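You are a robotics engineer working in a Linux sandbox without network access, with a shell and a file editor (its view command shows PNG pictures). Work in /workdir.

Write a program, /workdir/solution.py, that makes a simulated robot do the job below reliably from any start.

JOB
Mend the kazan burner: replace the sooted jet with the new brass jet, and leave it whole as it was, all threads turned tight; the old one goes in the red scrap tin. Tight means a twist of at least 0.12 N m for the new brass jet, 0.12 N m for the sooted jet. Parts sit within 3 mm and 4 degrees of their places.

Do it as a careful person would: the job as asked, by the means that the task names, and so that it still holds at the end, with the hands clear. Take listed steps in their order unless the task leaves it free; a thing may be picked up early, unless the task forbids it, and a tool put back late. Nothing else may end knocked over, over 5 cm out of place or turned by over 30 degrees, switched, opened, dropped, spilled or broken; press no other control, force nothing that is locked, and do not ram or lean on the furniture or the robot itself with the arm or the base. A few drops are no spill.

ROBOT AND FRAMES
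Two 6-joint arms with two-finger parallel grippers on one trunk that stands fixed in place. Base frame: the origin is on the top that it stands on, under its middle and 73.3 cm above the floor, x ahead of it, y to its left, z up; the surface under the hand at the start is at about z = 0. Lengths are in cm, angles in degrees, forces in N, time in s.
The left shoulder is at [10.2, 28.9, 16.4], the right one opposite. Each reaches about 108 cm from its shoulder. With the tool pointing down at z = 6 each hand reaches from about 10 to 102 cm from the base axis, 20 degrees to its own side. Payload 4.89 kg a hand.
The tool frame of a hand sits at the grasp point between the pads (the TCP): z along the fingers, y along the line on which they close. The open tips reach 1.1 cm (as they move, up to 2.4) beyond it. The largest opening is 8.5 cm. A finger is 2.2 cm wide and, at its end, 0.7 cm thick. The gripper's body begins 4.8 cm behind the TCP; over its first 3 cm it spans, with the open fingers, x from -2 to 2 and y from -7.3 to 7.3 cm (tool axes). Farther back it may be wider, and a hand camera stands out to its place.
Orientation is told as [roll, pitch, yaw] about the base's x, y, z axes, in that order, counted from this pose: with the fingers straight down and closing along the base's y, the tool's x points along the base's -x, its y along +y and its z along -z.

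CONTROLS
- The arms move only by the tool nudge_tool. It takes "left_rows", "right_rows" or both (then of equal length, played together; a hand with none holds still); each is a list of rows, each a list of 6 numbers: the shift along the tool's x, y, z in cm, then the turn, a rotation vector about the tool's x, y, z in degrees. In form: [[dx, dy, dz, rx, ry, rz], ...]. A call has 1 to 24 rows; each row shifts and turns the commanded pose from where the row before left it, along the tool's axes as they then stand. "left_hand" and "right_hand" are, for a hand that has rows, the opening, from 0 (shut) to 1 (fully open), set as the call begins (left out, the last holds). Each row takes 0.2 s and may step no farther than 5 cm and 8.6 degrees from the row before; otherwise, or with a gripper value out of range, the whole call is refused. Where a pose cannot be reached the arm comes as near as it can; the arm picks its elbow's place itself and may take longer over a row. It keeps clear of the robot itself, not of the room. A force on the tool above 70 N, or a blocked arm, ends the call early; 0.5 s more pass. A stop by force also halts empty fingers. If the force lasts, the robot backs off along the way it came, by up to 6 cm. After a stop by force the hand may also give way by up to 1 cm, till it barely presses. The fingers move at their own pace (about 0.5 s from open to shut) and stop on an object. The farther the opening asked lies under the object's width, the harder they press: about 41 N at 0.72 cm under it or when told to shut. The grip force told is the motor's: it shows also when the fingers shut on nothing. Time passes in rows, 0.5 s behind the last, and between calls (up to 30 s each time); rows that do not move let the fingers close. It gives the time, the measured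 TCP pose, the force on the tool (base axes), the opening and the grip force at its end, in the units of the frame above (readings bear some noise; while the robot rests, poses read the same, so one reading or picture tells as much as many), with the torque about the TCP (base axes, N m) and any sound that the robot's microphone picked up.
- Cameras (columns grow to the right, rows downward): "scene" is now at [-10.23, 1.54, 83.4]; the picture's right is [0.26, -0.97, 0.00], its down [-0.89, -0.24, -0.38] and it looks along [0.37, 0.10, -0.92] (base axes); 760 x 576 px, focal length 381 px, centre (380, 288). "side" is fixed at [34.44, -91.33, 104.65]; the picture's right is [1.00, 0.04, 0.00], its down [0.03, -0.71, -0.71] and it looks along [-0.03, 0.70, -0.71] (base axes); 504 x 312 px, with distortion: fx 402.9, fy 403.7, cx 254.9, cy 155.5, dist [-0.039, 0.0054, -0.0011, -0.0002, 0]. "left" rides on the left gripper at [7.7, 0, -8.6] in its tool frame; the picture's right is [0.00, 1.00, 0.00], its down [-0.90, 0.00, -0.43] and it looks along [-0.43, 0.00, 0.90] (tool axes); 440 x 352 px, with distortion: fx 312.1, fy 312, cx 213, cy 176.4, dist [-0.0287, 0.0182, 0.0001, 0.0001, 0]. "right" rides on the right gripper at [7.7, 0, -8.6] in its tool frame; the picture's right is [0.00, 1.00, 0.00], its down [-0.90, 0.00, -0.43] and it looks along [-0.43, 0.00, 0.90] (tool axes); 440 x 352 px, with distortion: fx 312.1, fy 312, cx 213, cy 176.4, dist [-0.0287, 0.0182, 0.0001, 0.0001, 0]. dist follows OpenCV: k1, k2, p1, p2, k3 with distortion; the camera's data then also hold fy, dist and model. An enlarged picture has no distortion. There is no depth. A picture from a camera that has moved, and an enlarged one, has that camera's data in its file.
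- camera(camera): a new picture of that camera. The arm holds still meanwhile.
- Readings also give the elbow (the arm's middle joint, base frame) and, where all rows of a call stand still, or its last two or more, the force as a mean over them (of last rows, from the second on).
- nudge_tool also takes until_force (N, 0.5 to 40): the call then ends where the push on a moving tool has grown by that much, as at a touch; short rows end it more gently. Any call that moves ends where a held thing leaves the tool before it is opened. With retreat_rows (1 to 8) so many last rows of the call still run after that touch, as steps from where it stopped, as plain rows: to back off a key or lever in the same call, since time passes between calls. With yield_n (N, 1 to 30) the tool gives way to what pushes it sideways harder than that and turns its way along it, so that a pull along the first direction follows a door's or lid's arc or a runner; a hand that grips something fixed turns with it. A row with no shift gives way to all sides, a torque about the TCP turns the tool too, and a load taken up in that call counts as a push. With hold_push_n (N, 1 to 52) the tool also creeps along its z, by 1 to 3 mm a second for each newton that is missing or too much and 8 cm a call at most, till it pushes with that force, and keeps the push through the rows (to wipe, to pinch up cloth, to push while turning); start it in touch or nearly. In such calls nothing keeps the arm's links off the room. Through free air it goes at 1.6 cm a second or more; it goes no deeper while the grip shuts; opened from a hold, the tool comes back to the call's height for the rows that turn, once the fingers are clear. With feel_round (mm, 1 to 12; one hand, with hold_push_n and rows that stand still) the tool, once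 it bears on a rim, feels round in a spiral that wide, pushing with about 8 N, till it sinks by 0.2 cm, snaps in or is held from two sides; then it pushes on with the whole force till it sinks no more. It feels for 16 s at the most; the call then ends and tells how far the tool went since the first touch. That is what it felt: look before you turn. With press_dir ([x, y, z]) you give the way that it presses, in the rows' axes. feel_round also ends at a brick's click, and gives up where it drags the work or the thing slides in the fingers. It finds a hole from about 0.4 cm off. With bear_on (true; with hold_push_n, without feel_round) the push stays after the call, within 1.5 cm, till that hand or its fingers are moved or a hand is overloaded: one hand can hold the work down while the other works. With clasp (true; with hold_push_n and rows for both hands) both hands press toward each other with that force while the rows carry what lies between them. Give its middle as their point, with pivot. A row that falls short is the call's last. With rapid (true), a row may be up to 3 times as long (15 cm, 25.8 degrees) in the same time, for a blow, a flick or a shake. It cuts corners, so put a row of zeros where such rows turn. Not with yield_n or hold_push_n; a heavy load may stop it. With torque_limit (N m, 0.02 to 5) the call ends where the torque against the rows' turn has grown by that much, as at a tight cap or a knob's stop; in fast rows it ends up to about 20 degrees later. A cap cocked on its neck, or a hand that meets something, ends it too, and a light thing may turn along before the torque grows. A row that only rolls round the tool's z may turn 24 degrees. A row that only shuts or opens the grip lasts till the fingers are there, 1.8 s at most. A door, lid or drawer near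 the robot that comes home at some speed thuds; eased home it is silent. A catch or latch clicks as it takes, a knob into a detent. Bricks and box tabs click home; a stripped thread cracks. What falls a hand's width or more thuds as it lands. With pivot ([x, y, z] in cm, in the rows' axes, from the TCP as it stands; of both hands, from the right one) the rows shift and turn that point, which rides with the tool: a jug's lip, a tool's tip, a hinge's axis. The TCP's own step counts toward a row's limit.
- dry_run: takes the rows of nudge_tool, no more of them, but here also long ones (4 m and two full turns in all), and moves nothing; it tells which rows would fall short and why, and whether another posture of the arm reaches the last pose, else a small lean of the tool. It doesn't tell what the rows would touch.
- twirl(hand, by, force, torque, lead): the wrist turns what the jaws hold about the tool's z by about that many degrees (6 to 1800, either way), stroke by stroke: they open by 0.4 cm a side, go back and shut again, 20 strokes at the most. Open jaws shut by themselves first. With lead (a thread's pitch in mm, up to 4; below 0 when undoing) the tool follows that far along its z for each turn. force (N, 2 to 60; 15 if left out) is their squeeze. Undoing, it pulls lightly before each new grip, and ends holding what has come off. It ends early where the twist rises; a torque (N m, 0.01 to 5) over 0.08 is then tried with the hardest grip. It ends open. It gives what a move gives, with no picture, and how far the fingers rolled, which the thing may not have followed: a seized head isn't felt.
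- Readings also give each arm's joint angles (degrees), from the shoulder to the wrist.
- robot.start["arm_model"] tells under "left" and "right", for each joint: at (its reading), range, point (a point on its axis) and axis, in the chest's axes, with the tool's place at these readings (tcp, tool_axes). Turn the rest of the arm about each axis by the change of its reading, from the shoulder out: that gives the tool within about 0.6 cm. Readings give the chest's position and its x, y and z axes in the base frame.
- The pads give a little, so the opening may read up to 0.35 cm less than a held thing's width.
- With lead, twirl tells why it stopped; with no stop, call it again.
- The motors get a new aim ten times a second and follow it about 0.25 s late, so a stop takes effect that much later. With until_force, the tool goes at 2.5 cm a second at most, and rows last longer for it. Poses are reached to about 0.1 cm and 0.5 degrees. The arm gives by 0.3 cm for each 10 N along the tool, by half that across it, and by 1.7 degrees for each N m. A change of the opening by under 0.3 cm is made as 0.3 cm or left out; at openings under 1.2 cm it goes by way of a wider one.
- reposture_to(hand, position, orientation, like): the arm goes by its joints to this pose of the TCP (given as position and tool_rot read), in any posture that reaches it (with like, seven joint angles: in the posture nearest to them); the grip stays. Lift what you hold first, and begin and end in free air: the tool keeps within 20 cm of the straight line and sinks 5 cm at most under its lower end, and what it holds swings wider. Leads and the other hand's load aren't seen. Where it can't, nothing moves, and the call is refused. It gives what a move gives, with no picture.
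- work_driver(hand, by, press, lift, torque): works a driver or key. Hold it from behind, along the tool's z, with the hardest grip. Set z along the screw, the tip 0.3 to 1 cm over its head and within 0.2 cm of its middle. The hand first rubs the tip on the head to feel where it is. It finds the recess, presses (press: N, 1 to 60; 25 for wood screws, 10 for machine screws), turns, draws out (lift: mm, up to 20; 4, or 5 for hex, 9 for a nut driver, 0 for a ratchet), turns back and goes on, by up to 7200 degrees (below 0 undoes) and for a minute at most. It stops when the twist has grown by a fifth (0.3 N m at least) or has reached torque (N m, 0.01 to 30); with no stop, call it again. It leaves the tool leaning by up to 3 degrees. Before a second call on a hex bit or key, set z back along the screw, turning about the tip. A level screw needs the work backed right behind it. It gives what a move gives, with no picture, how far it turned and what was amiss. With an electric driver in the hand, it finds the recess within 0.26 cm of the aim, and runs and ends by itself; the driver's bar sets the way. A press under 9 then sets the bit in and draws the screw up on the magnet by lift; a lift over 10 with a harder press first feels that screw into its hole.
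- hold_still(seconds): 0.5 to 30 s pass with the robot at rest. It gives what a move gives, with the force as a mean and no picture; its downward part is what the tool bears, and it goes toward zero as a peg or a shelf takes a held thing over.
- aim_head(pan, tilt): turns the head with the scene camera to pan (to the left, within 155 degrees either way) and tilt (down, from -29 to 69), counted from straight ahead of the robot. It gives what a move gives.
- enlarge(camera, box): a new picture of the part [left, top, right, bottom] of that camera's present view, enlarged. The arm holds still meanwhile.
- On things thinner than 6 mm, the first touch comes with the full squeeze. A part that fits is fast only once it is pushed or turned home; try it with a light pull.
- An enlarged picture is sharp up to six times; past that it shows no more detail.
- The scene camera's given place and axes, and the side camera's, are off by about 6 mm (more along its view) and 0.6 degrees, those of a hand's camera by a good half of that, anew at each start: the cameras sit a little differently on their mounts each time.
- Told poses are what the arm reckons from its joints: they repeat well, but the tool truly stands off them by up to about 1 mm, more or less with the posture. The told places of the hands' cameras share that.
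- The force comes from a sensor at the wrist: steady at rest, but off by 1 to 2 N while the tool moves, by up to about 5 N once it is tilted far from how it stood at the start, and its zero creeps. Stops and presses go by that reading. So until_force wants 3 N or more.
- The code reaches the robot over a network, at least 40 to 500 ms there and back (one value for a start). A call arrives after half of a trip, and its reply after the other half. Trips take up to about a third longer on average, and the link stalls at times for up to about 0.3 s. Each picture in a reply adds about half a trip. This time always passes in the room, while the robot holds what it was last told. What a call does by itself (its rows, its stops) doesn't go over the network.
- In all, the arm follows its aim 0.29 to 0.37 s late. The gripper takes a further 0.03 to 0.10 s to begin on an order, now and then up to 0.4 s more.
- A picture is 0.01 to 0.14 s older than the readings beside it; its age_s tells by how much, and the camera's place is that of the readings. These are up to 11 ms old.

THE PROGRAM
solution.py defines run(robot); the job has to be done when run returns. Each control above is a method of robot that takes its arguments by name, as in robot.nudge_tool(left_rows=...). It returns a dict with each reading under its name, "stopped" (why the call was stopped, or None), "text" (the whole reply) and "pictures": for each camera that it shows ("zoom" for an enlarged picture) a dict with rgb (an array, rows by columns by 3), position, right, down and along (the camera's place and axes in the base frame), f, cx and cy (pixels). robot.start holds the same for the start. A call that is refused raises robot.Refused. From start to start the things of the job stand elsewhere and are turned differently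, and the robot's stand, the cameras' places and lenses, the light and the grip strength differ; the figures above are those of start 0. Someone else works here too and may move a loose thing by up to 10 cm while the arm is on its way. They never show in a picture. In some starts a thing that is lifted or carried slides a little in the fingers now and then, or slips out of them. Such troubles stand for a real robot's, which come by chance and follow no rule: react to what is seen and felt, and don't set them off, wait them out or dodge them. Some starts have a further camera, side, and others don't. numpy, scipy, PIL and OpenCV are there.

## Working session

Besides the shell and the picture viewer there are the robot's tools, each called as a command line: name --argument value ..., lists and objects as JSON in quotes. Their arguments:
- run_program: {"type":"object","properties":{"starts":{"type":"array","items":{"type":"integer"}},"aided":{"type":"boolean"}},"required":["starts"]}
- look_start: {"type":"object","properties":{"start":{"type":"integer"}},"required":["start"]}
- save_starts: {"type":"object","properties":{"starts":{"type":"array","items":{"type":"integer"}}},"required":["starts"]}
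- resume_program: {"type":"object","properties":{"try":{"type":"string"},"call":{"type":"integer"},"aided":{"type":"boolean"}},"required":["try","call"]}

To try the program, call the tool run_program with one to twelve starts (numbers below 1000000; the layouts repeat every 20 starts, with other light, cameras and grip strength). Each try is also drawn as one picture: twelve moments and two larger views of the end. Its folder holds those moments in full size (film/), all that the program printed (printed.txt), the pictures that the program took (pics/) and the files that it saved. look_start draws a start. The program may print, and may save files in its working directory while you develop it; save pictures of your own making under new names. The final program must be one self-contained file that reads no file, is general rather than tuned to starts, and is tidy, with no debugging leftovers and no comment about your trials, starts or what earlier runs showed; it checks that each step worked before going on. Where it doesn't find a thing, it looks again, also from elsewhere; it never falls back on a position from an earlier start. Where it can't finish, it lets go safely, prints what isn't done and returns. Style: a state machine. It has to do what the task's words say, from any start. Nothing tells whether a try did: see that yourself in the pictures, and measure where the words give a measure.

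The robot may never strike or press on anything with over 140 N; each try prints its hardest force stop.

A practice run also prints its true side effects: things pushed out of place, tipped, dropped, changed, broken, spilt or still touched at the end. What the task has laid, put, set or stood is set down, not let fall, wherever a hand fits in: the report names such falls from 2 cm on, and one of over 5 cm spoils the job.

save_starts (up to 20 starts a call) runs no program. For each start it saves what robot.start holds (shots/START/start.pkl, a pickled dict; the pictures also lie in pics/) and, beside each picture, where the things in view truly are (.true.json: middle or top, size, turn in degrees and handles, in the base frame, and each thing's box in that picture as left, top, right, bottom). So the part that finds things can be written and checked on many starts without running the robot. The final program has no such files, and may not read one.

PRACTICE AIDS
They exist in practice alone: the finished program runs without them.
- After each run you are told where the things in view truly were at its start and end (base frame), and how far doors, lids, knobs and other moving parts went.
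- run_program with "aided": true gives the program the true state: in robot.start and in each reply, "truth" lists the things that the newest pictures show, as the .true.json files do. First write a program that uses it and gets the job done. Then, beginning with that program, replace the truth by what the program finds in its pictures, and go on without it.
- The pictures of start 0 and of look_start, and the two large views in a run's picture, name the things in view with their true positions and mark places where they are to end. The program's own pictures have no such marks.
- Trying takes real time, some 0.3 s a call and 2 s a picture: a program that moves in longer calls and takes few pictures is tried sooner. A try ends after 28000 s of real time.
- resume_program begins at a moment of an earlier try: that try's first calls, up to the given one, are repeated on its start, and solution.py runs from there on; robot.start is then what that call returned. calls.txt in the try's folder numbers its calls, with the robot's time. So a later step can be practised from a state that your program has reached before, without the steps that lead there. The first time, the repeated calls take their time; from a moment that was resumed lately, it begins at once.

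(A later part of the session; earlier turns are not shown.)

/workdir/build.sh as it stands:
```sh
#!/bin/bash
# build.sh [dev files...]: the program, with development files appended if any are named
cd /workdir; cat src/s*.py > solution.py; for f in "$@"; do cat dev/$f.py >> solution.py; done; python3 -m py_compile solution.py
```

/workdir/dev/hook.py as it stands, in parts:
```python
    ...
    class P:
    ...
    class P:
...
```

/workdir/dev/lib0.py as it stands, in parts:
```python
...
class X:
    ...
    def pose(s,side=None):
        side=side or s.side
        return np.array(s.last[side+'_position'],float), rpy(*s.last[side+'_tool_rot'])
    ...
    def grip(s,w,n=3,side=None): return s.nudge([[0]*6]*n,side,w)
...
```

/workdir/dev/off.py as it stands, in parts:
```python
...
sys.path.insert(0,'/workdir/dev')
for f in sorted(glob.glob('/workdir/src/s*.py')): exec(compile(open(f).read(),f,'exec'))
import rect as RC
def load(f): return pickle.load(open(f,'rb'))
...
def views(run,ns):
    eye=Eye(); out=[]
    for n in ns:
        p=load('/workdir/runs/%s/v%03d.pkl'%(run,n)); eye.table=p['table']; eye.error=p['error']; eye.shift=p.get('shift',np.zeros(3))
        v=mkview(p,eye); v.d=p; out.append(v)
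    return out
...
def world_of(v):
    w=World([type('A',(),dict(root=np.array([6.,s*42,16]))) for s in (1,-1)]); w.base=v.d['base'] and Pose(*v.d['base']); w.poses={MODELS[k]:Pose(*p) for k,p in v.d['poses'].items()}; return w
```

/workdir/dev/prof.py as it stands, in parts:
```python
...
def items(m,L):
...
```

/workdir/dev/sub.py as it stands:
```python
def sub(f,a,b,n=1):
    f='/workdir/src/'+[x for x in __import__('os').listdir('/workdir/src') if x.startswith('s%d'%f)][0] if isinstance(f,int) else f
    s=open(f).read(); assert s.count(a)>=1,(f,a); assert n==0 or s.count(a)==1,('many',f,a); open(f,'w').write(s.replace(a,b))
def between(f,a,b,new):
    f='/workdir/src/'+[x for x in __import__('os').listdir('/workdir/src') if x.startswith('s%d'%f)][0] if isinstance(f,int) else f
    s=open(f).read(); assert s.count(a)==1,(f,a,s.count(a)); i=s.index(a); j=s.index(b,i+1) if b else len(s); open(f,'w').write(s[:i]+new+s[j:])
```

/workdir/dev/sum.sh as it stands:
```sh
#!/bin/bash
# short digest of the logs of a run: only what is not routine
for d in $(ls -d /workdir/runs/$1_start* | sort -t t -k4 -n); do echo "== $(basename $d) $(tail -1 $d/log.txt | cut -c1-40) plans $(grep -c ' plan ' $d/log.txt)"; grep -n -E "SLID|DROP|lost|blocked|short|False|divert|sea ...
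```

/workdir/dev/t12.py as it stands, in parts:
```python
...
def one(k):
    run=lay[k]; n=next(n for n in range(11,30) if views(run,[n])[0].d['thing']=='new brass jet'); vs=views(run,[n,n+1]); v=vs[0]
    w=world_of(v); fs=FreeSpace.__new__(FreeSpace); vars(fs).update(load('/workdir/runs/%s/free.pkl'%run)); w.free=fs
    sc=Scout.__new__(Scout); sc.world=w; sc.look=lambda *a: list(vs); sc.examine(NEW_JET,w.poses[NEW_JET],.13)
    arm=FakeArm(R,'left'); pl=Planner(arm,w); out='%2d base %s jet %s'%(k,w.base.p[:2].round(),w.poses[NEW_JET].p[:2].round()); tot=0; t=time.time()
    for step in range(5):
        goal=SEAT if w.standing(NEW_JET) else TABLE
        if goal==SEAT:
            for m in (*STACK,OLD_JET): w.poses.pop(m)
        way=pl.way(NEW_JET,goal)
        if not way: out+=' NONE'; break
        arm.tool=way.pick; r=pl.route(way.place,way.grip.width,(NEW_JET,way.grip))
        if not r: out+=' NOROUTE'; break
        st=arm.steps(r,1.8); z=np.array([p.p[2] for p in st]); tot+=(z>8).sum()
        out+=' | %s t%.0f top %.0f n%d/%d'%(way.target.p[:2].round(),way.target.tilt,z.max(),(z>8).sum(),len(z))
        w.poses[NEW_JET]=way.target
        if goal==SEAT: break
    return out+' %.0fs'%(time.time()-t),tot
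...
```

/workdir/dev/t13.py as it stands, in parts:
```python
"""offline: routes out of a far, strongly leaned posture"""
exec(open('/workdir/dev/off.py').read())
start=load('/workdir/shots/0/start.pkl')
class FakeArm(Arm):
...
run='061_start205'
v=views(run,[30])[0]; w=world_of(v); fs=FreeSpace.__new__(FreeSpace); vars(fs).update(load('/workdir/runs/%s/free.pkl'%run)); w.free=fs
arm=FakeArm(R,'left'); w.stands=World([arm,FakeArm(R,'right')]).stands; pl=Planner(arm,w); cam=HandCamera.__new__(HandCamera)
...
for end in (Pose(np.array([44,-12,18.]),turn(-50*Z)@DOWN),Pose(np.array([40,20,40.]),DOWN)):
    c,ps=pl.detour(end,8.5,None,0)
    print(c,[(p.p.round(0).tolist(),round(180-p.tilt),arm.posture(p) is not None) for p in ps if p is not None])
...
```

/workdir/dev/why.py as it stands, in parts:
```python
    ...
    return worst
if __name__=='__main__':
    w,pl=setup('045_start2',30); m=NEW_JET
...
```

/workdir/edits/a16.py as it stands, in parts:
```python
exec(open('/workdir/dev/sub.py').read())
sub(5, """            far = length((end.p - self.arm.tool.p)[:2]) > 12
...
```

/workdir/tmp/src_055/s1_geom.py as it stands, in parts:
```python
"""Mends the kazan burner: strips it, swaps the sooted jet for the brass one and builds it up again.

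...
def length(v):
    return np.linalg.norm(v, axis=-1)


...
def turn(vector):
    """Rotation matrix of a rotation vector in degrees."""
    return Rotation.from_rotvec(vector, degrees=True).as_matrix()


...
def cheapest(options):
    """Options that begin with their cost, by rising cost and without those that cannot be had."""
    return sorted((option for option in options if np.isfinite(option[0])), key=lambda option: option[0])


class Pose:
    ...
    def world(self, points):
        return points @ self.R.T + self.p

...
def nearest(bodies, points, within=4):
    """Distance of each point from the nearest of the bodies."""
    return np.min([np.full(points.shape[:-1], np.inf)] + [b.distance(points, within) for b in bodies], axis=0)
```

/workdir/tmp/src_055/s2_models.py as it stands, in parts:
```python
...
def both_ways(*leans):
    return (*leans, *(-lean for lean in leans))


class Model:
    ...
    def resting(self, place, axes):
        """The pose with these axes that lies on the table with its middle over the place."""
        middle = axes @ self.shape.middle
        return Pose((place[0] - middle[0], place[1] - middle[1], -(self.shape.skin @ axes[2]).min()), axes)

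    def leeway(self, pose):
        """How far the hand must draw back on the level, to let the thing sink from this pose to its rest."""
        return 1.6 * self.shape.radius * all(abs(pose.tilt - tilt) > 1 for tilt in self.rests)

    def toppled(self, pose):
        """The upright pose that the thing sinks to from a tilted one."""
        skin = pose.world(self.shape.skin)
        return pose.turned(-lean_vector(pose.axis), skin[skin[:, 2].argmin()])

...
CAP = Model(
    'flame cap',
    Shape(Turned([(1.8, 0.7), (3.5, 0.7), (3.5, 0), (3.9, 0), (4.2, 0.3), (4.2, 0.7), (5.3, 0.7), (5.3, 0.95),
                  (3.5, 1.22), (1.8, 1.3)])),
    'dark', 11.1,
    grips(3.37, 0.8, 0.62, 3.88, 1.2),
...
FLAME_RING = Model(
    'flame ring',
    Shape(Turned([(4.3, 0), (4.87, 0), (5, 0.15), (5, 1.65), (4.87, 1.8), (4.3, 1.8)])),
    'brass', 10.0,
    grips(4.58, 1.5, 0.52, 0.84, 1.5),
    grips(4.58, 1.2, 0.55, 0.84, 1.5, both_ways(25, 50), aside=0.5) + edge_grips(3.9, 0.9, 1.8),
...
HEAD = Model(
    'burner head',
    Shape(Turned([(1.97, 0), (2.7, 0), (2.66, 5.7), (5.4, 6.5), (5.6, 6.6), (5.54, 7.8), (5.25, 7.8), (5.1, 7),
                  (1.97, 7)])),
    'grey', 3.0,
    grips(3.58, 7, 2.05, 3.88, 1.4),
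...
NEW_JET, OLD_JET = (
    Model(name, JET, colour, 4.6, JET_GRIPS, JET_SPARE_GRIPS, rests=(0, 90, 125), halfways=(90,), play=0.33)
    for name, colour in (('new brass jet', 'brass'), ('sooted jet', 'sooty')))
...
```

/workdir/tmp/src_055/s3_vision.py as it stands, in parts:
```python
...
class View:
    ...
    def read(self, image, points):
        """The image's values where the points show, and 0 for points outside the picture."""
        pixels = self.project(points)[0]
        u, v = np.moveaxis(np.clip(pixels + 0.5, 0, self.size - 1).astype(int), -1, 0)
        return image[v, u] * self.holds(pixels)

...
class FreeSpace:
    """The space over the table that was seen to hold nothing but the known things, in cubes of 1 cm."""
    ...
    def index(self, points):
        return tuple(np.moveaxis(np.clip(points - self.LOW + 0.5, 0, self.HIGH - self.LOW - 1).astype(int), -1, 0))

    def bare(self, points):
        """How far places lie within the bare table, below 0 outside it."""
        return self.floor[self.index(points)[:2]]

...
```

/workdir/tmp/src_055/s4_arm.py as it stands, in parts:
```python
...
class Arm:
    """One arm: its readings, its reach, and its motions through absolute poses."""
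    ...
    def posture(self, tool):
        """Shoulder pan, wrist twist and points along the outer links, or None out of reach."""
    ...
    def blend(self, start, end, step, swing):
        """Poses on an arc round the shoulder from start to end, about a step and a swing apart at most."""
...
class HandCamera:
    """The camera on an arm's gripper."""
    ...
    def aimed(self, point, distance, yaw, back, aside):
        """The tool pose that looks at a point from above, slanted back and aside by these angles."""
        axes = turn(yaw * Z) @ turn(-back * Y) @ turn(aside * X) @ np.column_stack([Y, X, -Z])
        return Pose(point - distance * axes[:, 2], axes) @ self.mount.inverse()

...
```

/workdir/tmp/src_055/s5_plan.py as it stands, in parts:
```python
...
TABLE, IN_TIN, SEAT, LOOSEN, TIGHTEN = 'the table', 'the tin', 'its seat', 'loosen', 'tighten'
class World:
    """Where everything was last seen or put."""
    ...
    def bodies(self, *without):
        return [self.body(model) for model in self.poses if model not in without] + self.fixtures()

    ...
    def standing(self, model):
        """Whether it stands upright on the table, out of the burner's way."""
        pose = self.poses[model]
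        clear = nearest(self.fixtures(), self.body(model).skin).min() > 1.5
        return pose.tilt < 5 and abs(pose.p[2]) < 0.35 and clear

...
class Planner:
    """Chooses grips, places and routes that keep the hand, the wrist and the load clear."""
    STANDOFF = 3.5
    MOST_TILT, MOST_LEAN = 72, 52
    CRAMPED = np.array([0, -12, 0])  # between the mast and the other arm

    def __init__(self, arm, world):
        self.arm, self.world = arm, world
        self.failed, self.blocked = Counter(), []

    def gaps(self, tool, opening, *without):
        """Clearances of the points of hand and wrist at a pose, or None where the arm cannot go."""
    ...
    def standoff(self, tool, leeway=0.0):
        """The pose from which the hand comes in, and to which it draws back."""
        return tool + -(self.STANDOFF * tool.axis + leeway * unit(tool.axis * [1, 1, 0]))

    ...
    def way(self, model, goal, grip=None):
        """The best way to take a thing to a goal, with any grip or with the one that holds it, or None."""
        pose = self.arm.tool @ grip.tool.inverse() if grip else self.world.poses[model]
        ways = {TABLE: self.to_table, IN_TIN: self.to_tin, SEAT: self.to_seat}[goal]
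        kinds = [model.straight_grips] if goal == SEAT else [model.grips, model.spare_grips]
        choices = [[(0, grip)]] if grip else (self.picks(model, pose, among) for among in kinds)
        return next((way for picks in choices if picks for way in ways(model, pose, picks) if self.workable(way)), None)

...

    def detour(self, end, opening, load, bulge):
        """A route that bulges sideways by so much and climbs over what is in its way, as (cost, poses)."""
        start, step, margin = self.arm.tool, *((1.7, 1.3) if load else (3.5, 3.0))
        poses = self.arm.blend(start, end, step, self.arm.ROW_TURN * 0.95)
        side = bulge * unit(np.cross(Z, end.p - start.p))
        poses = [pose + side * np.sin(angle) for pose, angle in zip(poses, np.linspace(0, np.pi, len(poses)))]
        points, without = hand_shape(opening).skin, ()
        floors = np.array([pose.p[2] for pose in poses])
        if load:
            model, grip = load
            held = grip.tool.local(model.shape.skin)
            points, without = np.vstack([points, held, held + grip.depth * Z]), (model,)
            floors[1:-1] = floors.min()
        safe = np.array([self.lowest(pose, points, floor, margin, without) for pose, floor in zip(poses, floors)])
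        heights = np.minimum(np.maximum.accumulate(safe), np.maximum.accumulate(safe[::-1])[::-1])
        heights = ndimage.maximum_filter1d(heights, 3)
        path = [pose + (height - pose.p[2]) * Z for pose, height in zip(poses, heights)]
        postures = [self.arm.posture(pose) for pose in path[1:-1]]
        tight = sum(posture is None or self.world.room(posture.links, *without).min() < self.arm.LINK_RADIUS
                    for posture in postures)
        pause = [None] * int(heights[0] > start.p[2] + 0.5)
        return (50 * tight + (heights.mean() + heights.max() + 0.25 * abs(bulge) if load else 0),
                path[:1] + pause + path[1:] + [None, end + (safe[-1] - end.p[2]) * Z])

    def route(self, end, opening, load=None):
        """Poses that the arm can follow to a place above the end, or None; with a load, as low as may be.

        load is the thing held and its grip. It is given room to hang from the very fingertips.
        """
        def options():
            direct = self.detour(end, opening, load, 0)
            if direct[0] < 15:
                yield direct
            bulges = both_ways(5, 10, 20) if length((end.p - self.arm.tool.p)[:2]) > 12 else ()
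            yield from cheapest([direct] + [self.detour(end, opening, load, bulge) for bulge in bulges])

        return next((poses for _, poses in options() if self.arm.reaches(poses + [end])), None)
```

```bash
cd /workdir; cat > edits/a17.py <<'EOF'
exec(open('/workdir/dev/sub.py').read())
sub(5,'''    def detour(self, end, opening, load, bulge):
        """A route that bulges sideways by so much and climbs over what is in its way, as (cost, poses)."""
        start, step, margin = self.arm.tool, *((1.7, 1.3) if load else (3.5, 3.0))
        poses = self.arm.blend(start, end, step, self.arm.ROW_TURN * 0.95)
''','''    def detour(self, end, opening, load, margin, bulge):
        """A route that bulges sideways by so much and climbs over what is in its way, as (cost, poses)."""
        start = self.arm.tool
        poses = self.arm.blend(start, end, margin + 0.4, self.arm.ROW_TURN * min(0.95, margin))
''')
sub(5,'''        load is the thing held and its grip. It is given room to hang from the very fingertips.
        """
        def options():
            direct = self.detour(end, opening, load, 0)
            if direct[0] < 15:
                yield direct
            bulges = both_ways(5, 10, 20) if length((end.p - self.arm.tool.p)[:2]) > 12 else ()
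            yield from cheapest([direct] + [self.detour(end, opening, load, bulge) for bulge in bulges])

        return next((poses for _, poses in options() if self.arm.reaches(poses + [end])), None)
''','''        load is the thing held and its grip. It is given room to hang from the very fingertips.
        The margin is narrowed only where the arm cannot climb high enough to start with a wider one.
        """
        def options():
            for margin in self.MARGINS[bool(load):]:
                direct = self.detour(end, opening, load, margin, 0)
                if self.arm.posture(direct[1][0]):
                    break
            if direct[0] < 15:
                yield direct
            bulges = both_ways(5, 10, 20) if length((end.p - self.arm.tool.p)[:2]) > 12 else ()
            yield from cheapest([direct] + [self.detour(end, opening, load, margin, bulge) for bulge in bulges])

        return next((poses for _, poses in options() if self.arm.reaches(poses + [end])), None)
''')
sub(5,'''    STANDOFF = 3.5
''','''    STANDOFF, MARGINS = 3.5, (3.0, 1.3, 0.3)
''')
EOF
python3 edits/a17.py
cat > dev/t14.py <<'EOF'
"""offline: random fallen parts; are there routes in, across and out?"""
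import sys
code=open('/workdir/dev/off.py').read()
if len(sys.argv)>1: code=code.replace('/workdir/src/','/workdir/tmp/%s/'%sys.argv[1])
exec(code)
import multiprocessing as mp,os
start=load('/workdir/shots/0/start.pkl')
class FakeArm(Arm):
    tool=None
    def reaches(s,poses): return all(s.posture(p) is not None for p in poses if p is not None)
class R: pass
R.start=start
lay={}
for f in sorted(glob.glob('/workdir/runs/05[57]*/free.pkl')):
    run=f.split('/')[-2]; lay[int(run.split('start')[1])%20]=run
def one(a):
    k,seed=a; run=lay[k]; rng=np.random.default_rng(seed*100+k)
    n=next(n for n in range(20,90) if views(run,[n])[0].d['thing']=='sooted jet'); v=views(run,[n])[0]
    w=world_of(v); fs=FreeSpace.__new__(FreeSpace); vars(fs).update(load('/workdir/runs/%s/free.pkl'%run)); w.free=fs
    arm=FakeArm(R,'left'); w.stands=World([arm,FakeArm(R,'right')]).stands; pl=Planner(arm,w); cam=HandCamera(FakeCam)
    m=[CAP,FLAME_RING,HEAD,NEW_JET][seed%4]; tilt=rng.choice([t for t in m.rests if t]) if any(m.rests) else 180
    for _ in range(200):
        p=np.array([rng.uniform(10,70),rng.uniform(-35,65),0]); pose=m.resting(p,turn(rng.uniform(0,360)*Z)@turn(tilt*Y))
        sk=pose.world(m.shape.skin)
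        if length(p-w.base.p)<38 and fs.bare(sk).min()>1 and nearest(w.bodies(m),sk).min()>1: break
    w.poses[m]=pose; out='%2d %-13s %s t%.0f'%(k,m.name,p[:2].round(),tilt); home=cam.aimed(np.array([44,14,55.]),0,0,0,0); bad=0
    for step in range(4):
        if w.standing(m): break
        arm.tool=home; way=pl.way(m,TABLE)
        if not way: out+=' NOWAY'; break
        out+=' | %s t%.0f'%(way.target.p[:2].round(),way.target.tilt)
        if not pl.route(pl.standoff(way.pick)+2*Z,way.grip.opening): out+=' NO_IN'
        arm.tool=pl.standoff(way.pick)
        if not pl.route(home,8.5): out+=' NO_BACK'
        arm.tool=way.pick
        if not pl.route(way.place,way.grip.width,(m,way.grip)): out+=' NO_CARRY'
        lee=m.leeway(way.target); w.poses[m]=m.toppled(way.target) if lee else way.target
        arm.tool=pl.standoff(way.place,lee)
        if not pl.route(home,8.5): out+=' NO_OUT'
    return out
FakeCam=Arm(R,'left')
if __name__=='__main__':
    with mp.Pool(os.cpu_count()) as P: res=P.map(one,[(k,s) for s in range(int(os.environ.get('N',8))) for k in lay],1)
    print(len(res),{k:sum(k in r for r in res) for k in ('NOWAY','NO_IN','NO_BACK','NO_CARRY','NO_OUT')})
    print('\n'.join(r for r in res if 'NO' in r))
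EOF
nproc; ls tmp/src_055; export OMP_NUM_THREADS=1; time python3 dev/t14.py src_055; time python3 dev/t14.py
```

```text
2
s1_geom.py
s2_models.py
s3_vision.py
s4_arm.py
s5_plan.py
s6_eyes.py
s7_job.py
Still running in the background as job /tmp/bash_jobs.1000/0085540e5b17 (pid 16038).
```

```bash
cat /tmp/bash_jobs.1000/0085540e5b17/stdout /tmp/bash_jobs.1000/0085540e5b17/stderr; ps aux | grep t14 | head
```

```text
2
s1_geom.py
s2_models.py
s3_vision.py
s4_arm.py
s5_plan.py
s6_eyes.py
s7_job.py
160 {'NOWAY': 42, 'NO_IN': 0, 'NO_BACK': 0, 'NO_CARRY': 0, 'NO_OUT': 0}
10 flame cap     [45. 40.] t180 | [40. 49.] t65 NOWAY
11 flame cap     [38. -7.] t180 | [ 31. -30.] t65 NOWAY
14 flame cap     [62. 29.] t180 | [34. 62.] t180 | [40. 65.] t65 NOWAY
15 flame cap     [13. 22.] t180 | [60. 59.] t65 NOWAY
16 flame cap     [31. 27.] t180 | [60. 53.] t65 NOWAY
17 flame cap     [ 11. -10.] t180 | [ 11. -22.] t65 NOWAY
18 flame cap     [34. 37.] t180 | [61. 52.] t65 NOWAY
19 flame cap     [35. 26.] t180 | [36. 61.] t65 NOWAY
 0 flame cap     [17. 32.] t180 | [34. 63.] t65 NOWAY
 1 flame cap     [30. 44.] t180 | [40. 65.] t65 NOWAY
 2 flame cap     [16. 25.] t180 | [31. 64.] t65 NOWAY
 3 flame cap     [ 39. -19.] t180 | [ 35. -32.] t65 NOWAY
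 4 flame cap     [67. 16.] t180 | [40. 56.] t180 | [46. 59.] t65 NOWAY
 5 flame cap     [52. 10.] t180 | [62. 19.] t65 NOWAY
 6 flame cap     [61.  8.] t180 | [54.  9.] t65 NOWAY
 7 flame cap     [20. 26.] t180 | [36. 59.] t65 NOWAY
 8 flame cap     [46. 30.] t180 | [60. 57.] t65 NOWAY
 9 flame cap     [57. 37.] t180 | [36. 59.] t65 NOWAY
12 flame cap     [20. 43.] t180 | [44. 59.] t65 NOWAY
13 flame cap     [15.  9.] t180 | [ 44. -11.] t65 NOWAY
10 flame cap     [58. 23.] t180 | [42. 47.] t65 NOWAY
11 flame cap     [ 32. -28.] t180 | [ 23. -26.] t65 NOWAY
14 flame cap     [61. 23.] t180 | [36. 48.] t180 | [34. 61.] t65 NOWAY
15 flame cap     [56. 38.] t180 | [60. 59.] t65 NOWAY
16 flame cap     [10. 14.] t180 | [54. 63.] t65 NOWAY
17 flame cap     [27. 37.] t180 | [58. 58.] t180 | [54. 63.] t65 NOWAY
18 flame cap     [33. 37.] t180 | [61. 52.] t65 NOWAY
19 flame cap     [18. 28.] t180 | [36. 61.] t65 NOWAY
 0 flame cap     [22. 26.] t180 | [35. 64.] t65 NOWAY
 1 flame cap     [25. 50.] t180 | [34. 65.] t65 NOWAY
 2 flame cap     [29. 52.] t180 | [42. 65.] t65 NOWAY
 3 flame cap     [27. 38.] t180 | [39. 54.] t65 NOWAY
 4 flame cap     [12. 12.] t180 | [38. 53.] t65 NOWAY
 5 flame cap     [21. 20.] t180 | [25. 68.] t65 NOWAY
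 6 flame cap     [50.  8.] t180 | [58.  9.] t65 NOWAY
 7 flame cap     [20. -9.] t180 | [ 19. -26.] t65 NOWAY
 8 flame cap     [11. 12.] t180 | [56. 63.] t65 NOWAY
 9 flame cap     [ 31. -22.] t180 | [ 27. -30.] t65 NOWAY
12 flame cap     [16. 30.] t180 | [56. 57.] t65 NOWAY
13 flame cap     [13. 14.] t180 | [37. 40.] t65 NOWAY
16 new brass jet [15. 37.] t90 NOWAY
 6 new brass jet [19. 15.] t125 NOWAY

real	11m51.695s
user	23m22.225s
sys	0m0.866s
agent    16377  0.0  0.0   4320  2640 ?        S    23:02   0:00 grep t14
```

```bash
cd /workdir; grep -n "class Model" -A125 src/s2_models.py
```

```text
54:class Model:
55-    """What is known of a kind of thing. Its frame is at the middle of its foot, z along its axis.
56-
57-    seat is the height of its foot on the burner. The spare grips are for when it lies awkwardly.
58-    rests are the tilts at which it lies on a table, and halfways those at which it is let go when it
59-    cannot be set upright in one go. symmetry is the turn about its axis that leaves it as it was
60-    (0 for any), and a reversible thing is the same either way up. play is how far a fitted pose may
61-    be from a pose of rest and still be taken for it, and sure is the share of its contour that must
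62-    be found in the pictures.
63-    """
64-
65-    def __init__(self, name, shape, colour, seat=None, holds=(), spare=(), rests=(0, 180), halfways=(25, 45, 65, 180),
66-                 symmetry=0, reversible=False, play=0.26, sure=0.58):
67-        self.name, self.shape, self.colour, self.seat = name, shape, colour, seat
68-        self.grips, self.spare_grips, self.rests, self.halfways = holds, spare, rests, halfways
69-        self.straight_grips = [grip for grip in holds if not grip.lean]
70-        self.symmetry, self.reversible, self.play, self.sure = symmetry, reversible, play, sure
71-
72-    def resting(self, place, axes):
73-        """The pose with these axes that lies on the table with its middle over the place."""
74-        middle = axes @ self.shape.middle
75-        return Pose((place[0] - middle[0], place[1] - middle[1], -(self.shape.skin @ axes[2]).min()), axes)
76-
77-    def leeway(self, pose):
78-        """How far the hand must draw back on the level, to let the thing sink from this pose to its rest."""
79-        return 1.6 * self.shape.radius * all(abs(pose.tilt - tilt) > 1 for tilt in self.rests)
80-
81-    def toppled(self, pose):
82-        """The upright pose that the thing sinks to from a tilted one."""
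83-        skin = pose.world(self.shape.skin)
84-        return pose.turned(-lean_vector(pose.axis), skin[skin[:, 2].argmin()])
85-
86-    def likest(self, pose, other):
87-        """Of the poses with the same outline as this one, the one turned most like the other."""
88-        spins = [pose.spun(angle) for angle in np.arange(0, 360, 0.5 if self.shape.is_round else self.symmetry)]
89-        return max(spins, key=lambda spun: np.trace(spun.R.T @ other.R))
90-
91-    def overturned(self, pose):
92-        across = unit(np.cross(pose.axis, Z)) if 20 < pose.tilt < 160 else pose.R[:, 0]
93-        return pose.turned(180 * across, pose.world(self.shape.middle))
94-
95-
96-MAST = Body(Shape(Turned([(-1, 0), (5.2, 0), (5.2, 4), (3.5, 5), (3.5, 9), (-1, 9)], 1.2),
97-                  Slabs([(-11, 8), (8, 8), (8, 11.5), (1.5, 11.5), (-4, 30), (-8, 30), (-2.5, 11.5), (-11, 11.5)],
98-                        4.6, spacing=1.2)), Pose(), 'dark')
99-PEDESTAL = Shape(Turned(box(-1, 7.7, 0, 23), 2.0))
100-PLATE_HALF, PLATE_TOP = 8.3, 0.8
101-BASE = {
102-    'green': Shape(Slabs(box(-PLATE_HALF, PLATE_HALF, 0, PLATE_TOP), 2 * PLATE_HALF, spacing=0.8)),
103-    'dark': Shape(Slabs([(7.75, 0.6), (9.85, 0.6), (9.85, 13.1), (9.65, 13.1), (9.2, 11.8), (7.75, 11.8)], 0.8,
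104-                        (45, 135, 225, 315))),
105-    'grey': Shape(Turned([(-1, 0.6), (3.3, 0.6), (3.3, 1.3), (3, 1.5), (3, 3), (1.85, 3), (1.85, 4.3), (1.55, 4.6),
106-                          (0.4, 4.6), (0.4, 5.5), (-1, 5.5)]),
107-                  Slabs(box(3, 9.6, 1, 2.6), 1.6)),
108-    'brass': Shape(Slabs(box(9.6, 11.2, 0.7, 2.9), 2.2))}
109-PIPE_NUT = np.array([10.3, 0, 2.4])
110-
111-RING = Model(
112-    'support ring',
113-    Shape(Turned(box(7.97, 9.17, 0, 1)),
114-          Slabs([(7.97, 1), (9.05, 1), (9.05, 3.4), (3.6, 2.3), (3.6, 1.9)], 0.5, (0, 90, 180, 270))),
115-    'dark', 11.8,
116-    grips(6.35, 2.1, 0.95, 5.45, 1.4, (0, -15, 15), 90),
117-    grips(6.35, 2.1, 0.95, 5.45, 1.4, both_ways(35, 55), 90)
118-    + grips(6.35, 2.1, 0.7, 5.45, 1.4, both_ways(127, 136, 150) + (180,), 90, aside=0.5)
119-    + [grip for k, grip in enumerate(edge_grips(7.2, 0.5, 1.0)) if k // 2 % 6 in (2, 3, 4)],
120-    symmetry=90)
121-CAP = Model(
122-    'flame cap',
123-    Shape(Turned([(1.8, 0.7), (3.5, 0.7), (3.5, 0), (3.9, 0), (4.2, 0.3), (4.2, 0.7), (5.3, 0.7), (5.3, 0.95),
124-                  (3.5, 1.22), (1.8, 1.3)])),
125-    'dark', 11.1,
126-    grips(3.37, 0.8, 0.62, 3.88, 1.2),
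127-    grips(3.37, 0.8, 0.45, 3.88, 1.2, both_ways(22), aside=0.3)
128-    + grips(3.37, 0.8, 0.45, 3.85, 1.2, both_ways(50), aside=0.65)
129-    + grips(3.37, 0.8, 0.3, 3.75, 1.2, both_ways(125, 135, 150) + (180,), aside=0.85) + edge_grips(4.4, 0.88, 0.35))
130-FLAME_RING = Model(
131-    'flame ring',
132-    Shape(Turned([(4.3, 0), (4.87, 0), (5, 0.15), (5, 1.65), (4.87, 1.8), (4.3, 1.8)])),
133-    'brass', 10.0,
134-    grips(4.58, 1.5, 0.52, 0.84, 1.5),
135-    grips(4.58, 1.2, 0.55, 0.84, 1.5, both_ways(25, 50), aside=0.5) + edge_grips(3.9, 0.9, 1.8),
136-    rests=(0, 90), halfways=(25, 45), reversible=True)
137-HEAD = Model(
138-    'burner head',
139-    Shape(Turned([(1.97, 0), (2.7, 0), (2.66, 5.7), (5.4, 6.5), (5.6, 6.6), (5.54, 7.8), (5.25, 7.8), (5.1, 7),
140-                  (1.97, 7)])),
141-    'grey', 3.0,
142-    grips(3.58, 7, 2.05, 3.88, 1.4),
143-    grips(3.58, 7, 1.0, 3.88, 1.4, both_ways(25), aside=0.4)
144-    + grips(0, 2.2, 1.3, 5.4, 1.8, (90, 115, 140, 160, 180)) + edge_grips(3.6, 6.92, 1.75),
145-    rests=(0, 66.2, 180), halfways=(66.2, 180), symmetry=90)
146-PORT_RADIUS, PORT_HEIGHT, PORT_SPAN = 2.68, 2.8, 31
147-JET = Shape(Turned([(0.5, 0), (1.19, 0), (1.19, 1.85), (0.7, 2.1), (0.4, 3), (0.12, 3), (0.12, 2.5),
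148-                    (-1, 2.5), (-1, 1.2), (0.5, 1.2)], 0.3))
149-JET_GRIPS = (grips(0, 1.1, 0.7, 2.35, 1.4) + grips(0, 1.2, 0.3, 2.35, 1.6, (45,))
150-             + grips(0, 1.0, 0.75, 2.35, 1.6, (90,)) + grips(0, 1.0, 0.55, 2.35, 1.6, (70, 110, 130)))
151-JET_SPARE_GRIPS = grips(0, 1.1, 0.4, 2.35, 1.4, (22, 150)) + [
152-    grip for lean, rolls, height, width in ((90, (90,), 1.5, 2.95), (125, (90,), 1.3, 3.3),
153-                                            (90, (30, -30), 0.95, 2.9), (125, (30, -30), 1.0, 2.85),
154-                                            (90, (60, -60), 1.3, 3.25), (125, (60, -60), 1.15, 3.15))
155-    for roll in rolls for grip in grips(0, height, 0.55, width, 1.2, (lean,), roll=roll, cost=7)]
156-NEW_JET, OLD_JET = (
157-    Model(name, JET, colour, 4.6, JET_GRIPS, JET_SPARE_GRIPS, rests=(0, 90, 125), halfways=(90,), play=0.33)
158-    for name, colour in (('new brass jet', 'brass'), ('sooted jet', 'sooty')))
159-TIN = Model(
160-    'scrap tin',
161-    Shape(Slabs(box(5.15, 5.42, 0.5, 2.5), 7.6, (0, 180)), Slabs(box(4.15, 4.42, 0.5, 2.5), 9.6, (90, 270)),
162-          Slabs(box(-5, 5, 0, 0.4), 8)),
163-    'red', rests=(0,), symmetry=180, play=1.0, sure=0.4)
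164-TIN_FLOOR = 0.4
165-STACK = [HEAD, FLAME_RING, CAP, RING]
```

```bash
grep -v "t65 NOWAY$" /tmp/bash_jobs.1000/0085540e5b17/stdout | tail -12; cd /workdir; sed -i 's/c,ps=pl.detour(end,8.5,None,0)/c,ps=0,pl.route(end,8.5)/' dev/t13.py; python3 dev/t13.py | head -3 | cut -c1-700
```

```text
s2_models.py
s3_vision.py
s4_arm.py
s5_plan.py
s6_eyes.py
s7_job.py
160 {'NOWAY': 42, 'NO_IN': 0, 'NO_BACK': 0, 'NO_CARRY': 0, 'NO_OUT': 0}
16 new brass jet [15. 37.] t90 NOWAY
 6 new brass jet [19. 15.] t125 NOWAY
160 {'NOWAY': 42, 'NO_IN': 0, 'NO_BACK': 0, 'NO_CARRY': 0, 'NO_OUT': 0}
16 new brass jet [15. 37.] t90 NOWAY
 6 new brass jet [19. 15.] t125 NOWAY
{'sooted jet': array([37. , 15. ,  4.6]), 'burner head': array([37., 15.,  3.]), 'flame ring': array([54., 58.,  0.]), 'flame cap': array([66., 16.,  0.]), 'support ring': array([34., 64.,  0.]), 'scrap tin': array([ 30.4, -10. ,   0. ]), 'new brass jet': array([66., 52.,  0.])} [ 5.9984 41.9988 16.41  ]
0 [([36.0, -20.0, 6.0], 70, True), ([37.0, -20.0, 7.0], 65, True), ([37.0, -19.0, 8.0], 60, True), ([38.0, -19.0, 9.0], 55, True), ([39.0, -18.0, 10.0], 50, True), ([39.0, -17.0, 11.0], 45, True), ([40.0, -17.0, 12.0], 40, True), ([40.0, -16.0, 12.0], 35, True), ([41.0, -16.0, 13.0], 30, True), ([41.0, -15.0, 14.0], 25, True), ([42.0, -14.0, 15.0], 20, True), ([42.0, -14.0, 16.0], 15, True), ([43.0, -13.0, 17.0], 10, True), ([43.0, -13.0, 18.0], 5, True), ([44.0, -12.0, 18.0], 0, True), ([44.0, -12.0, 18.0], 0, True)]
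0 [([36.0, -20.0, 6.0], 70, True), ([37.0, -19.0, 7.0], 68, True), ([37.0, -18.0, 8.0], 66, True), ([38.0, -17.0, 9.0], 64, True), ([38.0, -15.0, 10.0], 62, True), ([39.0, -14.0, 11.0], 60, True), ([39.0, -13.0, 12.0], 58, True), ([40.0, -12.0, 13.0], 56, True), ([40.0, -11.0, 14.0], 54, True), ([40.0, -9.0, 15.0], 52, True), ([41.0, -8.0, 16.0], 50, True), ([41.0, -7.0, 17.0], 48, True), ([41.0, -6.0, 18.0], 46, True), ([42.0, -4.0, 19.0], 44, True), ([42.0, -3.0, 20.0], 42, True), ([42.0, -2.0, 21.0], 40, True), ([42.0, -1.0, 22.0], 38, True), ([42.0, 0.0, 23.0], 36, True), ([42.0, 2.0, 24.0], 34, True), ([42.0, 3.0, 25.0], 32, True), ([42.0, 4.0, 26.0], 30, True), ([42.0, 5.0, 27.0], 28, 
```

```bash
cd /workdir; cat > edits/a18.py <<'EOF'
exec(open('/workdir/dev/sub.py').read())
s=open('/workdir/src/s5_plan.py').read()
i=s.index('    def route(self, end')
s=s[:i]+'''    def detours(self, end, opening, load, margin):
        """Routes with this margin, from good to poor."""
        direct = self.detour(end, opening, load, margin, 0)
        if direct[0] < 15:
            yield direct
        bulges = both_ways(5, 10, 20) if length((end.p - self.arm.tool.p)[:2]) > 12 else ()
        yield from cheapest([direct] + [self.detour(end, opening, load, margin, bulge) for bulge in bulges])

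    def route(self, end, opening, load=None):
        """Poses that the arm can follow to a place above the end, or None; with a load, as low as may be.

        load is the thing held and its grip. It is given room to hang from the very fingertips.
        The margin is narrowed only where the arm cannot make the first climb that a wider one asks for.
        """
        for margin in self.MARGINS[bool(load):]:
            for _, poses in self.detours(end, opening, load, margin):
                if self.arm.reaches(poses + [end]):
                    return poses
            if self.arm.reaches(poses[:1]):
                break
        return None
'''
open('/workdir/src/s5_plan.py','w').write(s)
EOF
python3 edits/a18.py; diff -r tmp/src_055 src; grep -n "def cheapest" -A5 src/s1_geom.py; python3 dev/t13.py | head -2 | cut -c1-300
python3 - <<'EOF'
import pickle,glob
for f in sorted(glob.glob('/workdir/runs/061_start205/v0[2-7]*.pkl'))[::6]:
    d=pickle.load(open(f,'rb')); print(f[-8:],d['thing'],{k:p[0][:2].round().tolist() for k,p in d['poses'].items()})
EOF
```

```text
diff -r tmp/src_055/s5_plan.py src/s5_plan.py
111c111
<     STANDOFF = 3.5
---
>     STANDOFF, MARGINS = 3.5, (3.0, 1.3, 0.3)
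330c330
<     def detour(self, end, opening, load, bulge):
---
>     def detour(self, end, opening, load, margin, bulge):
332,333c332,333
<         start, step, margin = self.arm.tool, *((1.7, 1.3) if load else (3.5, 3.0))
<         poses = self.arm.blend(start, end, step, self.arm.ROW_TURN * 0.95)
---
>         start = self.arm.tool
>         poses = self.arm.blend(start, end, margin + 0.4, self.arm.ROW_TURN * min(0.95, margin))
353a354,361
>     def detours(self, end, opening, load, margin):
>         """Routes with this margin, from good to poor."""
>         direct = self.detour(end, opening, load, margin, 0)
>         if direct[0] < 15:
>             yield direct
>         bulges = both_ways(5, 10, 20) if length((end.p - self.arm.tool.p)[:2]) > 12 else ()
>         yield from cheapest([direct] + [self.detour(end, opening, load, margin, bulge) for bulge in bulges])
> 
357a366
>         The margin is narrowed only where the arm cannot make the first climb that a wider one asks for.
359,366c368,374
<         def options():
<             direct = self.detour(end, opening, load, 0)
<             if direct[0] < 15:
<                 yield direct
<             bulges = both_ways(5, 10, 20) if length((end.p - self.arm.tool.p)[:2]) > 12 else ()
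<             yield from cheapest([direct] + [self.detour(end, opening, load, bulge) for bulge in bulges])
< 
<         return next((poses for _, poses in options() if self.arm.reaches(poses + [end])), None)
---
>         for margin in self.MARGINS[bool(load):]:
>             for _, poses in self.detours(end, opening, load, margin):
>                 if self.arm.reaches(poses + [end]):
>                     return poses
>             if self.arm.reaches(poses[:1]):
>                 break
>         return None
64:def cheapest(options):
65-    """Options that begin with their cost, by rising cost and without those that cannot be had."""
66-    return sorted((option for option in options if np.isfinite(option[0])), key=lambda option: option[0])
67-
68-
69-class Pose:
{'sooted jet': array([37. , 15. ,  4.6]), 'burner head': array([37., 15.,  3.]), 'flame ring': array([54., 58.,  0.]), 'flame cap': array([66., 16.,  0.]), 'support ring': array([34., 64.,  0.]), 'scrap tin': array([ 30.4, -10. ,   0. ]), 'new brass jet': array([66., 52.,  0.])} [ 5.9984 41.9988 16.
0 [([36.0, -20.0, 6.0], 70, True), ([37.0, -20.0, 7.0], 65, True), ([37.0, -19.0, 8.0], 60, True), ([38.0, -19.0, 9.0], 55, True), ([39.0, -18.0, 10.0], 50, True), ([39.0, -17.0, 11.0], 45, True), ([40.0, -17.0, 12.0], 40, True), ([40.0, -16.0, 12.0], 35, True), ([41.0, -16.0, 13.0], 30, True), ([41
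v020.pkl new brass jet {'sooted jet': [37.0, 15.0], 'burner head': [37.0, 15.0], 'flame ring': [37.0, 15.0], 'flame cap': [37.0, 15.0], 'support ring': [37.0, 15.0], 'scrap tin': [30.0, -10.0]}
v026.pkl flame cap {'sooted jet': [37.0, 15.0], 'burner head': [37.0, 15.0], 'flame ring': [37.0, 15.0], 'flame cap': [37.0, 15.0], 'support ring': [34.0, 64.0], 'scrap tin': [30.0, -10.0], 'new brass jet': [66.0, 52.0]}
v032.pkl scrap tin {'sooted jet': [37.0, 15.0], 'burner head': [56.0, 36.0], 'flame ring': [54.0, 58.0], 'flame cap': [66.0, 16.0], 'support ring': [34.0, 64.0], 'scrap tin': [30.0, -10.0], 'new brass jet': [66.0, 52.0]}
v038.pkl new brass jet {'sooted jet': [30.0, -10.0], 'burner head': [56.0, 36.0], 'flame ring': [54.0, 58.0], 'flame cap': [66.0, 16.0], 'support ring': [34.0, 64.0], 'scrap tin': [30.0, -10.0], 'new brass jet': [66.0, 52.0]}
v044.pkl burner head {'sooted jet': [30.0, -10.0], 'burner head': [56.0, 36.0], 'flame ring': [54.0, 58.0], 'flame cap': [66.0, 16.0], 'support ring': [34.0, 64.0], 'scrap tin': [30.0, -10.0], 'new brass jet': [37.0, 15.0]}
v050.pkl burner head {'sooted jet': [30.0, -10.0], 'burner head': [37.0, 15.0], 'flame ring': [54.0, 58.0], 'flame cap': [66.0, 16.0], 'support ring': [34.0, 64.0], 'scrap tin': [30.0, -10.0], 'new brass jet': [37.0, 15.0]}
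v056.pkl flame ring {'sooted jet': [30.0, -10.0], 'burner head': [37.0, 15.0], 'flame cap': [66.0, 16.0], 'support ring': [34.0, 64.0], 'scrap tin': [30.0, -10.0], 'new brass jet': [37.0, 15.0]}
v062.pkl flame cap {'sooted jet': [30.0, -10.0], 'burner head': [37.0, 15.0], 'flame cap': [66.0, 16.0], 'support ring': [34.0, 64.0], 'scrap tin': [30.0, -10.0], 'new brass jet': [37.0, 15.0], 'flame ring': [37.0, 15.0]}
v068.pkl support ring {'sooted jet': [30.0, -10.0], 'burner head': [37.0, 15.0], 'flame cap': [37.0, 15.0], 'support ring': [37.0, 15.0], 'scrap tin': [30.0, -10.0], 'new brass jet': [37.0, 15.0], 'flame ring': [37.0, 15.0]}
v074.pkl sooted jet {'sooted jet': [30.0, -10.0], 'burner head': [37.0, 15.0], 'flame cap': [37.0, 15.0], 'support ring': [37.0, 15.0], 'scrap tin': [30.0, -10.0], 'new brass jet': [37.0, 15.0], 'flame ring': [37.0, 15.0]}
```

```bash
cd /workdir; python3 dev/mkresume.py 061_start205 32 "w.poses.update({HEAD: Pose(np.array([60,32.1,0]),w.base.R), FLAME_RING: Pose(np.array([42,46.1,0]),w.base.R), CAP: Pose(np.array([43.2,-16.5,0]),w.base.R), RING: Pose(np.array([63.9,57.9,0]),w.base.R), NEW_JET: Pose(np.array([34,66.1,0]),w.base.R)}); job.doubt(CAP)"; sed -i '/^    job.arm.rise(8)$/d' solution.py; tail -16 solution.py | cut -c1-150
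```

```text
_STATE = 'eJzsvQuQHNWZ7wmXl3Vtrs2wjPHsQCgaAqQJG4ZlcGCblRqQ1F1VaRkGdLEXzIAEAmxGBgktiNAVmmV4jIE1odtyICbW0Vfgka5tXQxmABsvkncsrlgZVsvDvK49WuAKQZiHwcZYELBf
def _start(job):
    import zlib, base64
    d = pickle.loads(zlib.decompress(base64.b64decode(_STATE))); w = job.world; eye = job.scout.camera.eye
    eye.error, eye.shift, eye.table = d['error'], d['shift'], d['table']
    M = {m.name: m for m in (*STACK, NEW_JET, OLD_JET, TIN)}
    w.base = Pose(*d['base']); w.poses = {M[k]: Pose(*p) for k, p in d['poses'].items()}
    w.free = FreeSpace.__new__(FreeSpace); vars(w.free).update({k: v.astype(float) for k, v in d['free'].items()})
    for m in M.values(): job.last_seen[m] = w.base
    w.poses.update({HEAD: Pose(np.array([60,32.1,0]),w.base.R), FLAME_RING: Pose(np.array([42,46.1,0]),w.base.R), CAP: Pose(np.array([43.2,-16.5,0]),w
    return job.choose
Job.make_room = _start
_run = run
def run(robot):
    robot.start['pictures'] = {s: robot.camera(camera=s)['pictures'][s] for s in ('left', 'right')}
    _run(robot)
```

resume_program --try "058_start205" --call 311 --aided true

```text
start 205: the program ran to its end; ended at 1593 s after 486 calls; force stops 0; side effects: none; picture: runs/062_start205/film.png
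truly, at the start (base frame, cm): burner head middle [37.0, 15.0, 6.9], turned -90.0 degrees; brass flame ring middle [37.0, 15.0, 10.9], turned -90.0 degrees; flame cap middle [37.0, 15.0, 11.8], turned -90.0 degrees; kazan support ring middle [37.0, 15.0, 13.5], turned -90.0 degrees; new brass jet middle [13.4, 4.7, 1.2], turned 82.0 degrees; gorelka scrap top [30.4, -10.1, 0.4], turned 175.0 degrees; leaflet middle [64.3, -15.6, 13.3], turned -85.0 degrees; red scrap tin middle [30.4, -10.1, 1.3], turned 175.0 degrees
truly, at the end (base frame, cm): burner head middle [37.0, 15.0, 6.9], turned -180.0 degrees; brass flame ring middle [37.0, 15.0, 10.9], turned -88.0 degrees; flame cap middle [37.0, 14.9, 11.8], turned 94.0 degrees; kazan support ring middle [37.0, 14.9, 13.5], turned -90.0 degrees; sooted jet middle [30.4, -10.0, 1.9], turned -20.0 degrees; gorelka scrap top [30.4, -10.1, 0.4], turned 175.0 degrees; red scrap tin middle [30.4, -10.1, 1.3], turned 175.0 degrees; leaflet middle [64.3, -15.6, 13.3], turned -85.0 degrees
The burner is whole again with the new jet tight, and the old jet is in the tin.
```

```bash
cd /workdir; head -30 runs/062_start205/log.txt | sed 's/  */ /g' | cut -c1-190; dev/sum.sh 062 150 30
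```

```text
 unreachable (38.82 -13.00 16.11) l20.9 s-110 left hand would fall short: row 1 (row 1: joint 3 at its end (1 is at the shoulder); short by 0.8 cm and 0.0 degrees; another posture of the arm
 unreachable (38.82 -13.00 16.11) l20.9 s-110 left hand would fall short: row 1 (row 1: joint 3 at its end (1 is at the shoulder); short by 0.8 cm and 0.0 degrees; another posture of the arm
 unreachable (36.16 -20.23 25.53) l70.1 s-120 left hand would fall short: row 1 (row 1: joint 3 at its end (1 is at the shoulder); short by 0.8 cm and 0.0 degrees; no clear posture reaches t
 seen v0-1 flame cap True (43.43 -16.49 0.08) t1.5 y-90 ag 0.68 su 0.49 err (0.04 0.11 -0.05) true t0 y98.0 rival t178 su 0.34
 614 locate flame cap cpu3.2 
 seen v2-3 scrap tin True (30.40 -9.99 0.00) t0.0 y175 ag 0.62 su 0.59 err (-0.01 0.11 -0.05) true t0 y175.0 
 625 locate scrap tin loosen cpu1.5 
 seen v4-5 sooted jet True (36.90 15.07 4.63) t6.4 y-90 ag 0.88 su 0.57 err (-0.02 0.12 -0.00) true t0 y-90.0 
 636 locate sooted jet loosen cpu3.2 
 twirl {'by': -1800, 'lead': -1.25, 'force': 30, 'torque': 0.6} -> -850.0 (36.92 15.00 7.64) l0.8 s130 3.59
 stop touched (36.92 15.00 7.65) l0.7 s130 w 2.39 F [ 0.1 -0.5 -0.8] Tz 0.01 
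 twirl {'by': -1800, 'lead': -1.25, 'force': 30, 'torque': 0.3} -> it has come off its thread and is still held -360.0 (36.97 14.95 8.30) l0.8 s129 2.39
 751 loosen sooted jet the tin cpu0.3 
 751 plan sooted jet the tin cpu0.1 lean 0 pick (36.97 14.93 9.31) l0.8 s129 place (30.29 -10.02 0.40) t0.0 y-21 
 761 carry sooted jet the tin cpu2.8 w 2.39 z 5.22
 stop touched (30.29 -10.00 3.10) l0.4 s70 w 2.39 F [ 0.4 -0.9 0.1] Tz 0.01 
 767 set_down sooted jet the tin cpu0.0 
 seen v6-7 sooted jet True (30.19 -9.88 0.32) t0.4 y85 ag 0.85 su 0.70 err (-0.22 0.11 -0.00) true t0 y-20.0 rival t27 su 0.40
 775 locate sooted jet the tin cpu5.7 
 seen v8-9 new brass jet True (34.04 66.10 -0.01) t3.6 y-90 ag 0.84 su 0.56 err (-0.01 -0.03 -0.00) true t0 y-48.0 rival t109 su 0.32
 797 locate new brass jet its seat cpu5.7 
 797 plan new brass jet its seat cpu1.0 lean 0 pick (33.99 66.07 2.78) l0.0 s-0 place (36.92 15.00 4.60) t0.0 y-90 
 814 grasp new brass jet its seat cpu0.2 w 2.31 z 2.73
 830 carry new brass jet its seat cpu4.2 w 2.31 z 10.22
 stop touched (36.91 14.98 7.74) l0.4 s-0 w 2.31 F [ 0.3 -0.9 0. ] Tz 0.0 
 stop sank (36.90 14.99 7.73) l0.6 s-0 w 2.31 F [ 0.8 -1.2 -0.2] Tz 0.0 
 838 set_down new brass jet its seat cpu0.0 
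 twirl {'by': 500, 'lead': 1.25, 'force': 20, 'torque': 0.25} -> 500.0 (36.95 14.98 7.48) l1.0 s-20 3.51
 881 start_thread new brass jet its seat cpu0.0 
 seen v10-11 new brass jet True (36.96 15.08 4.79) t1.8 y-90 ag 0.73 su 0.56 err (-0.03 0.08 -0.20) true t0 y112.0 rival t166 su 0.55
== 062_start205  1592 finish                     its sea plans 12
1: unreachable (38.82 -13.00 16.11) l20.9 s-110 left hand would fall short: row 1 (row 1: joint 3 at its end (1 is at the shoulder); short by 0.8 cm a
3: unreachable (36.16 -20.23 25.53) l70.1 s-120 left hand would fall short: row 1 (row 1: joint 3 at its end (1 is at the shoulder); short by 0.8 cm a
43: stop lost (36.88 18.53 17.40) l0.3 s0 w 0.0 F [ 0. -0.6 -0.6] Tz 0.01 
48: 1038 search burner head its seat cpu11.7 
51: stop lost (60.31 26.84 11.97) l20.5 s-52 w 0.36 F [-1.1 0.6 -2.9] Tz 0.0 
56: 1099 search burner head the table cpu11.0 
```

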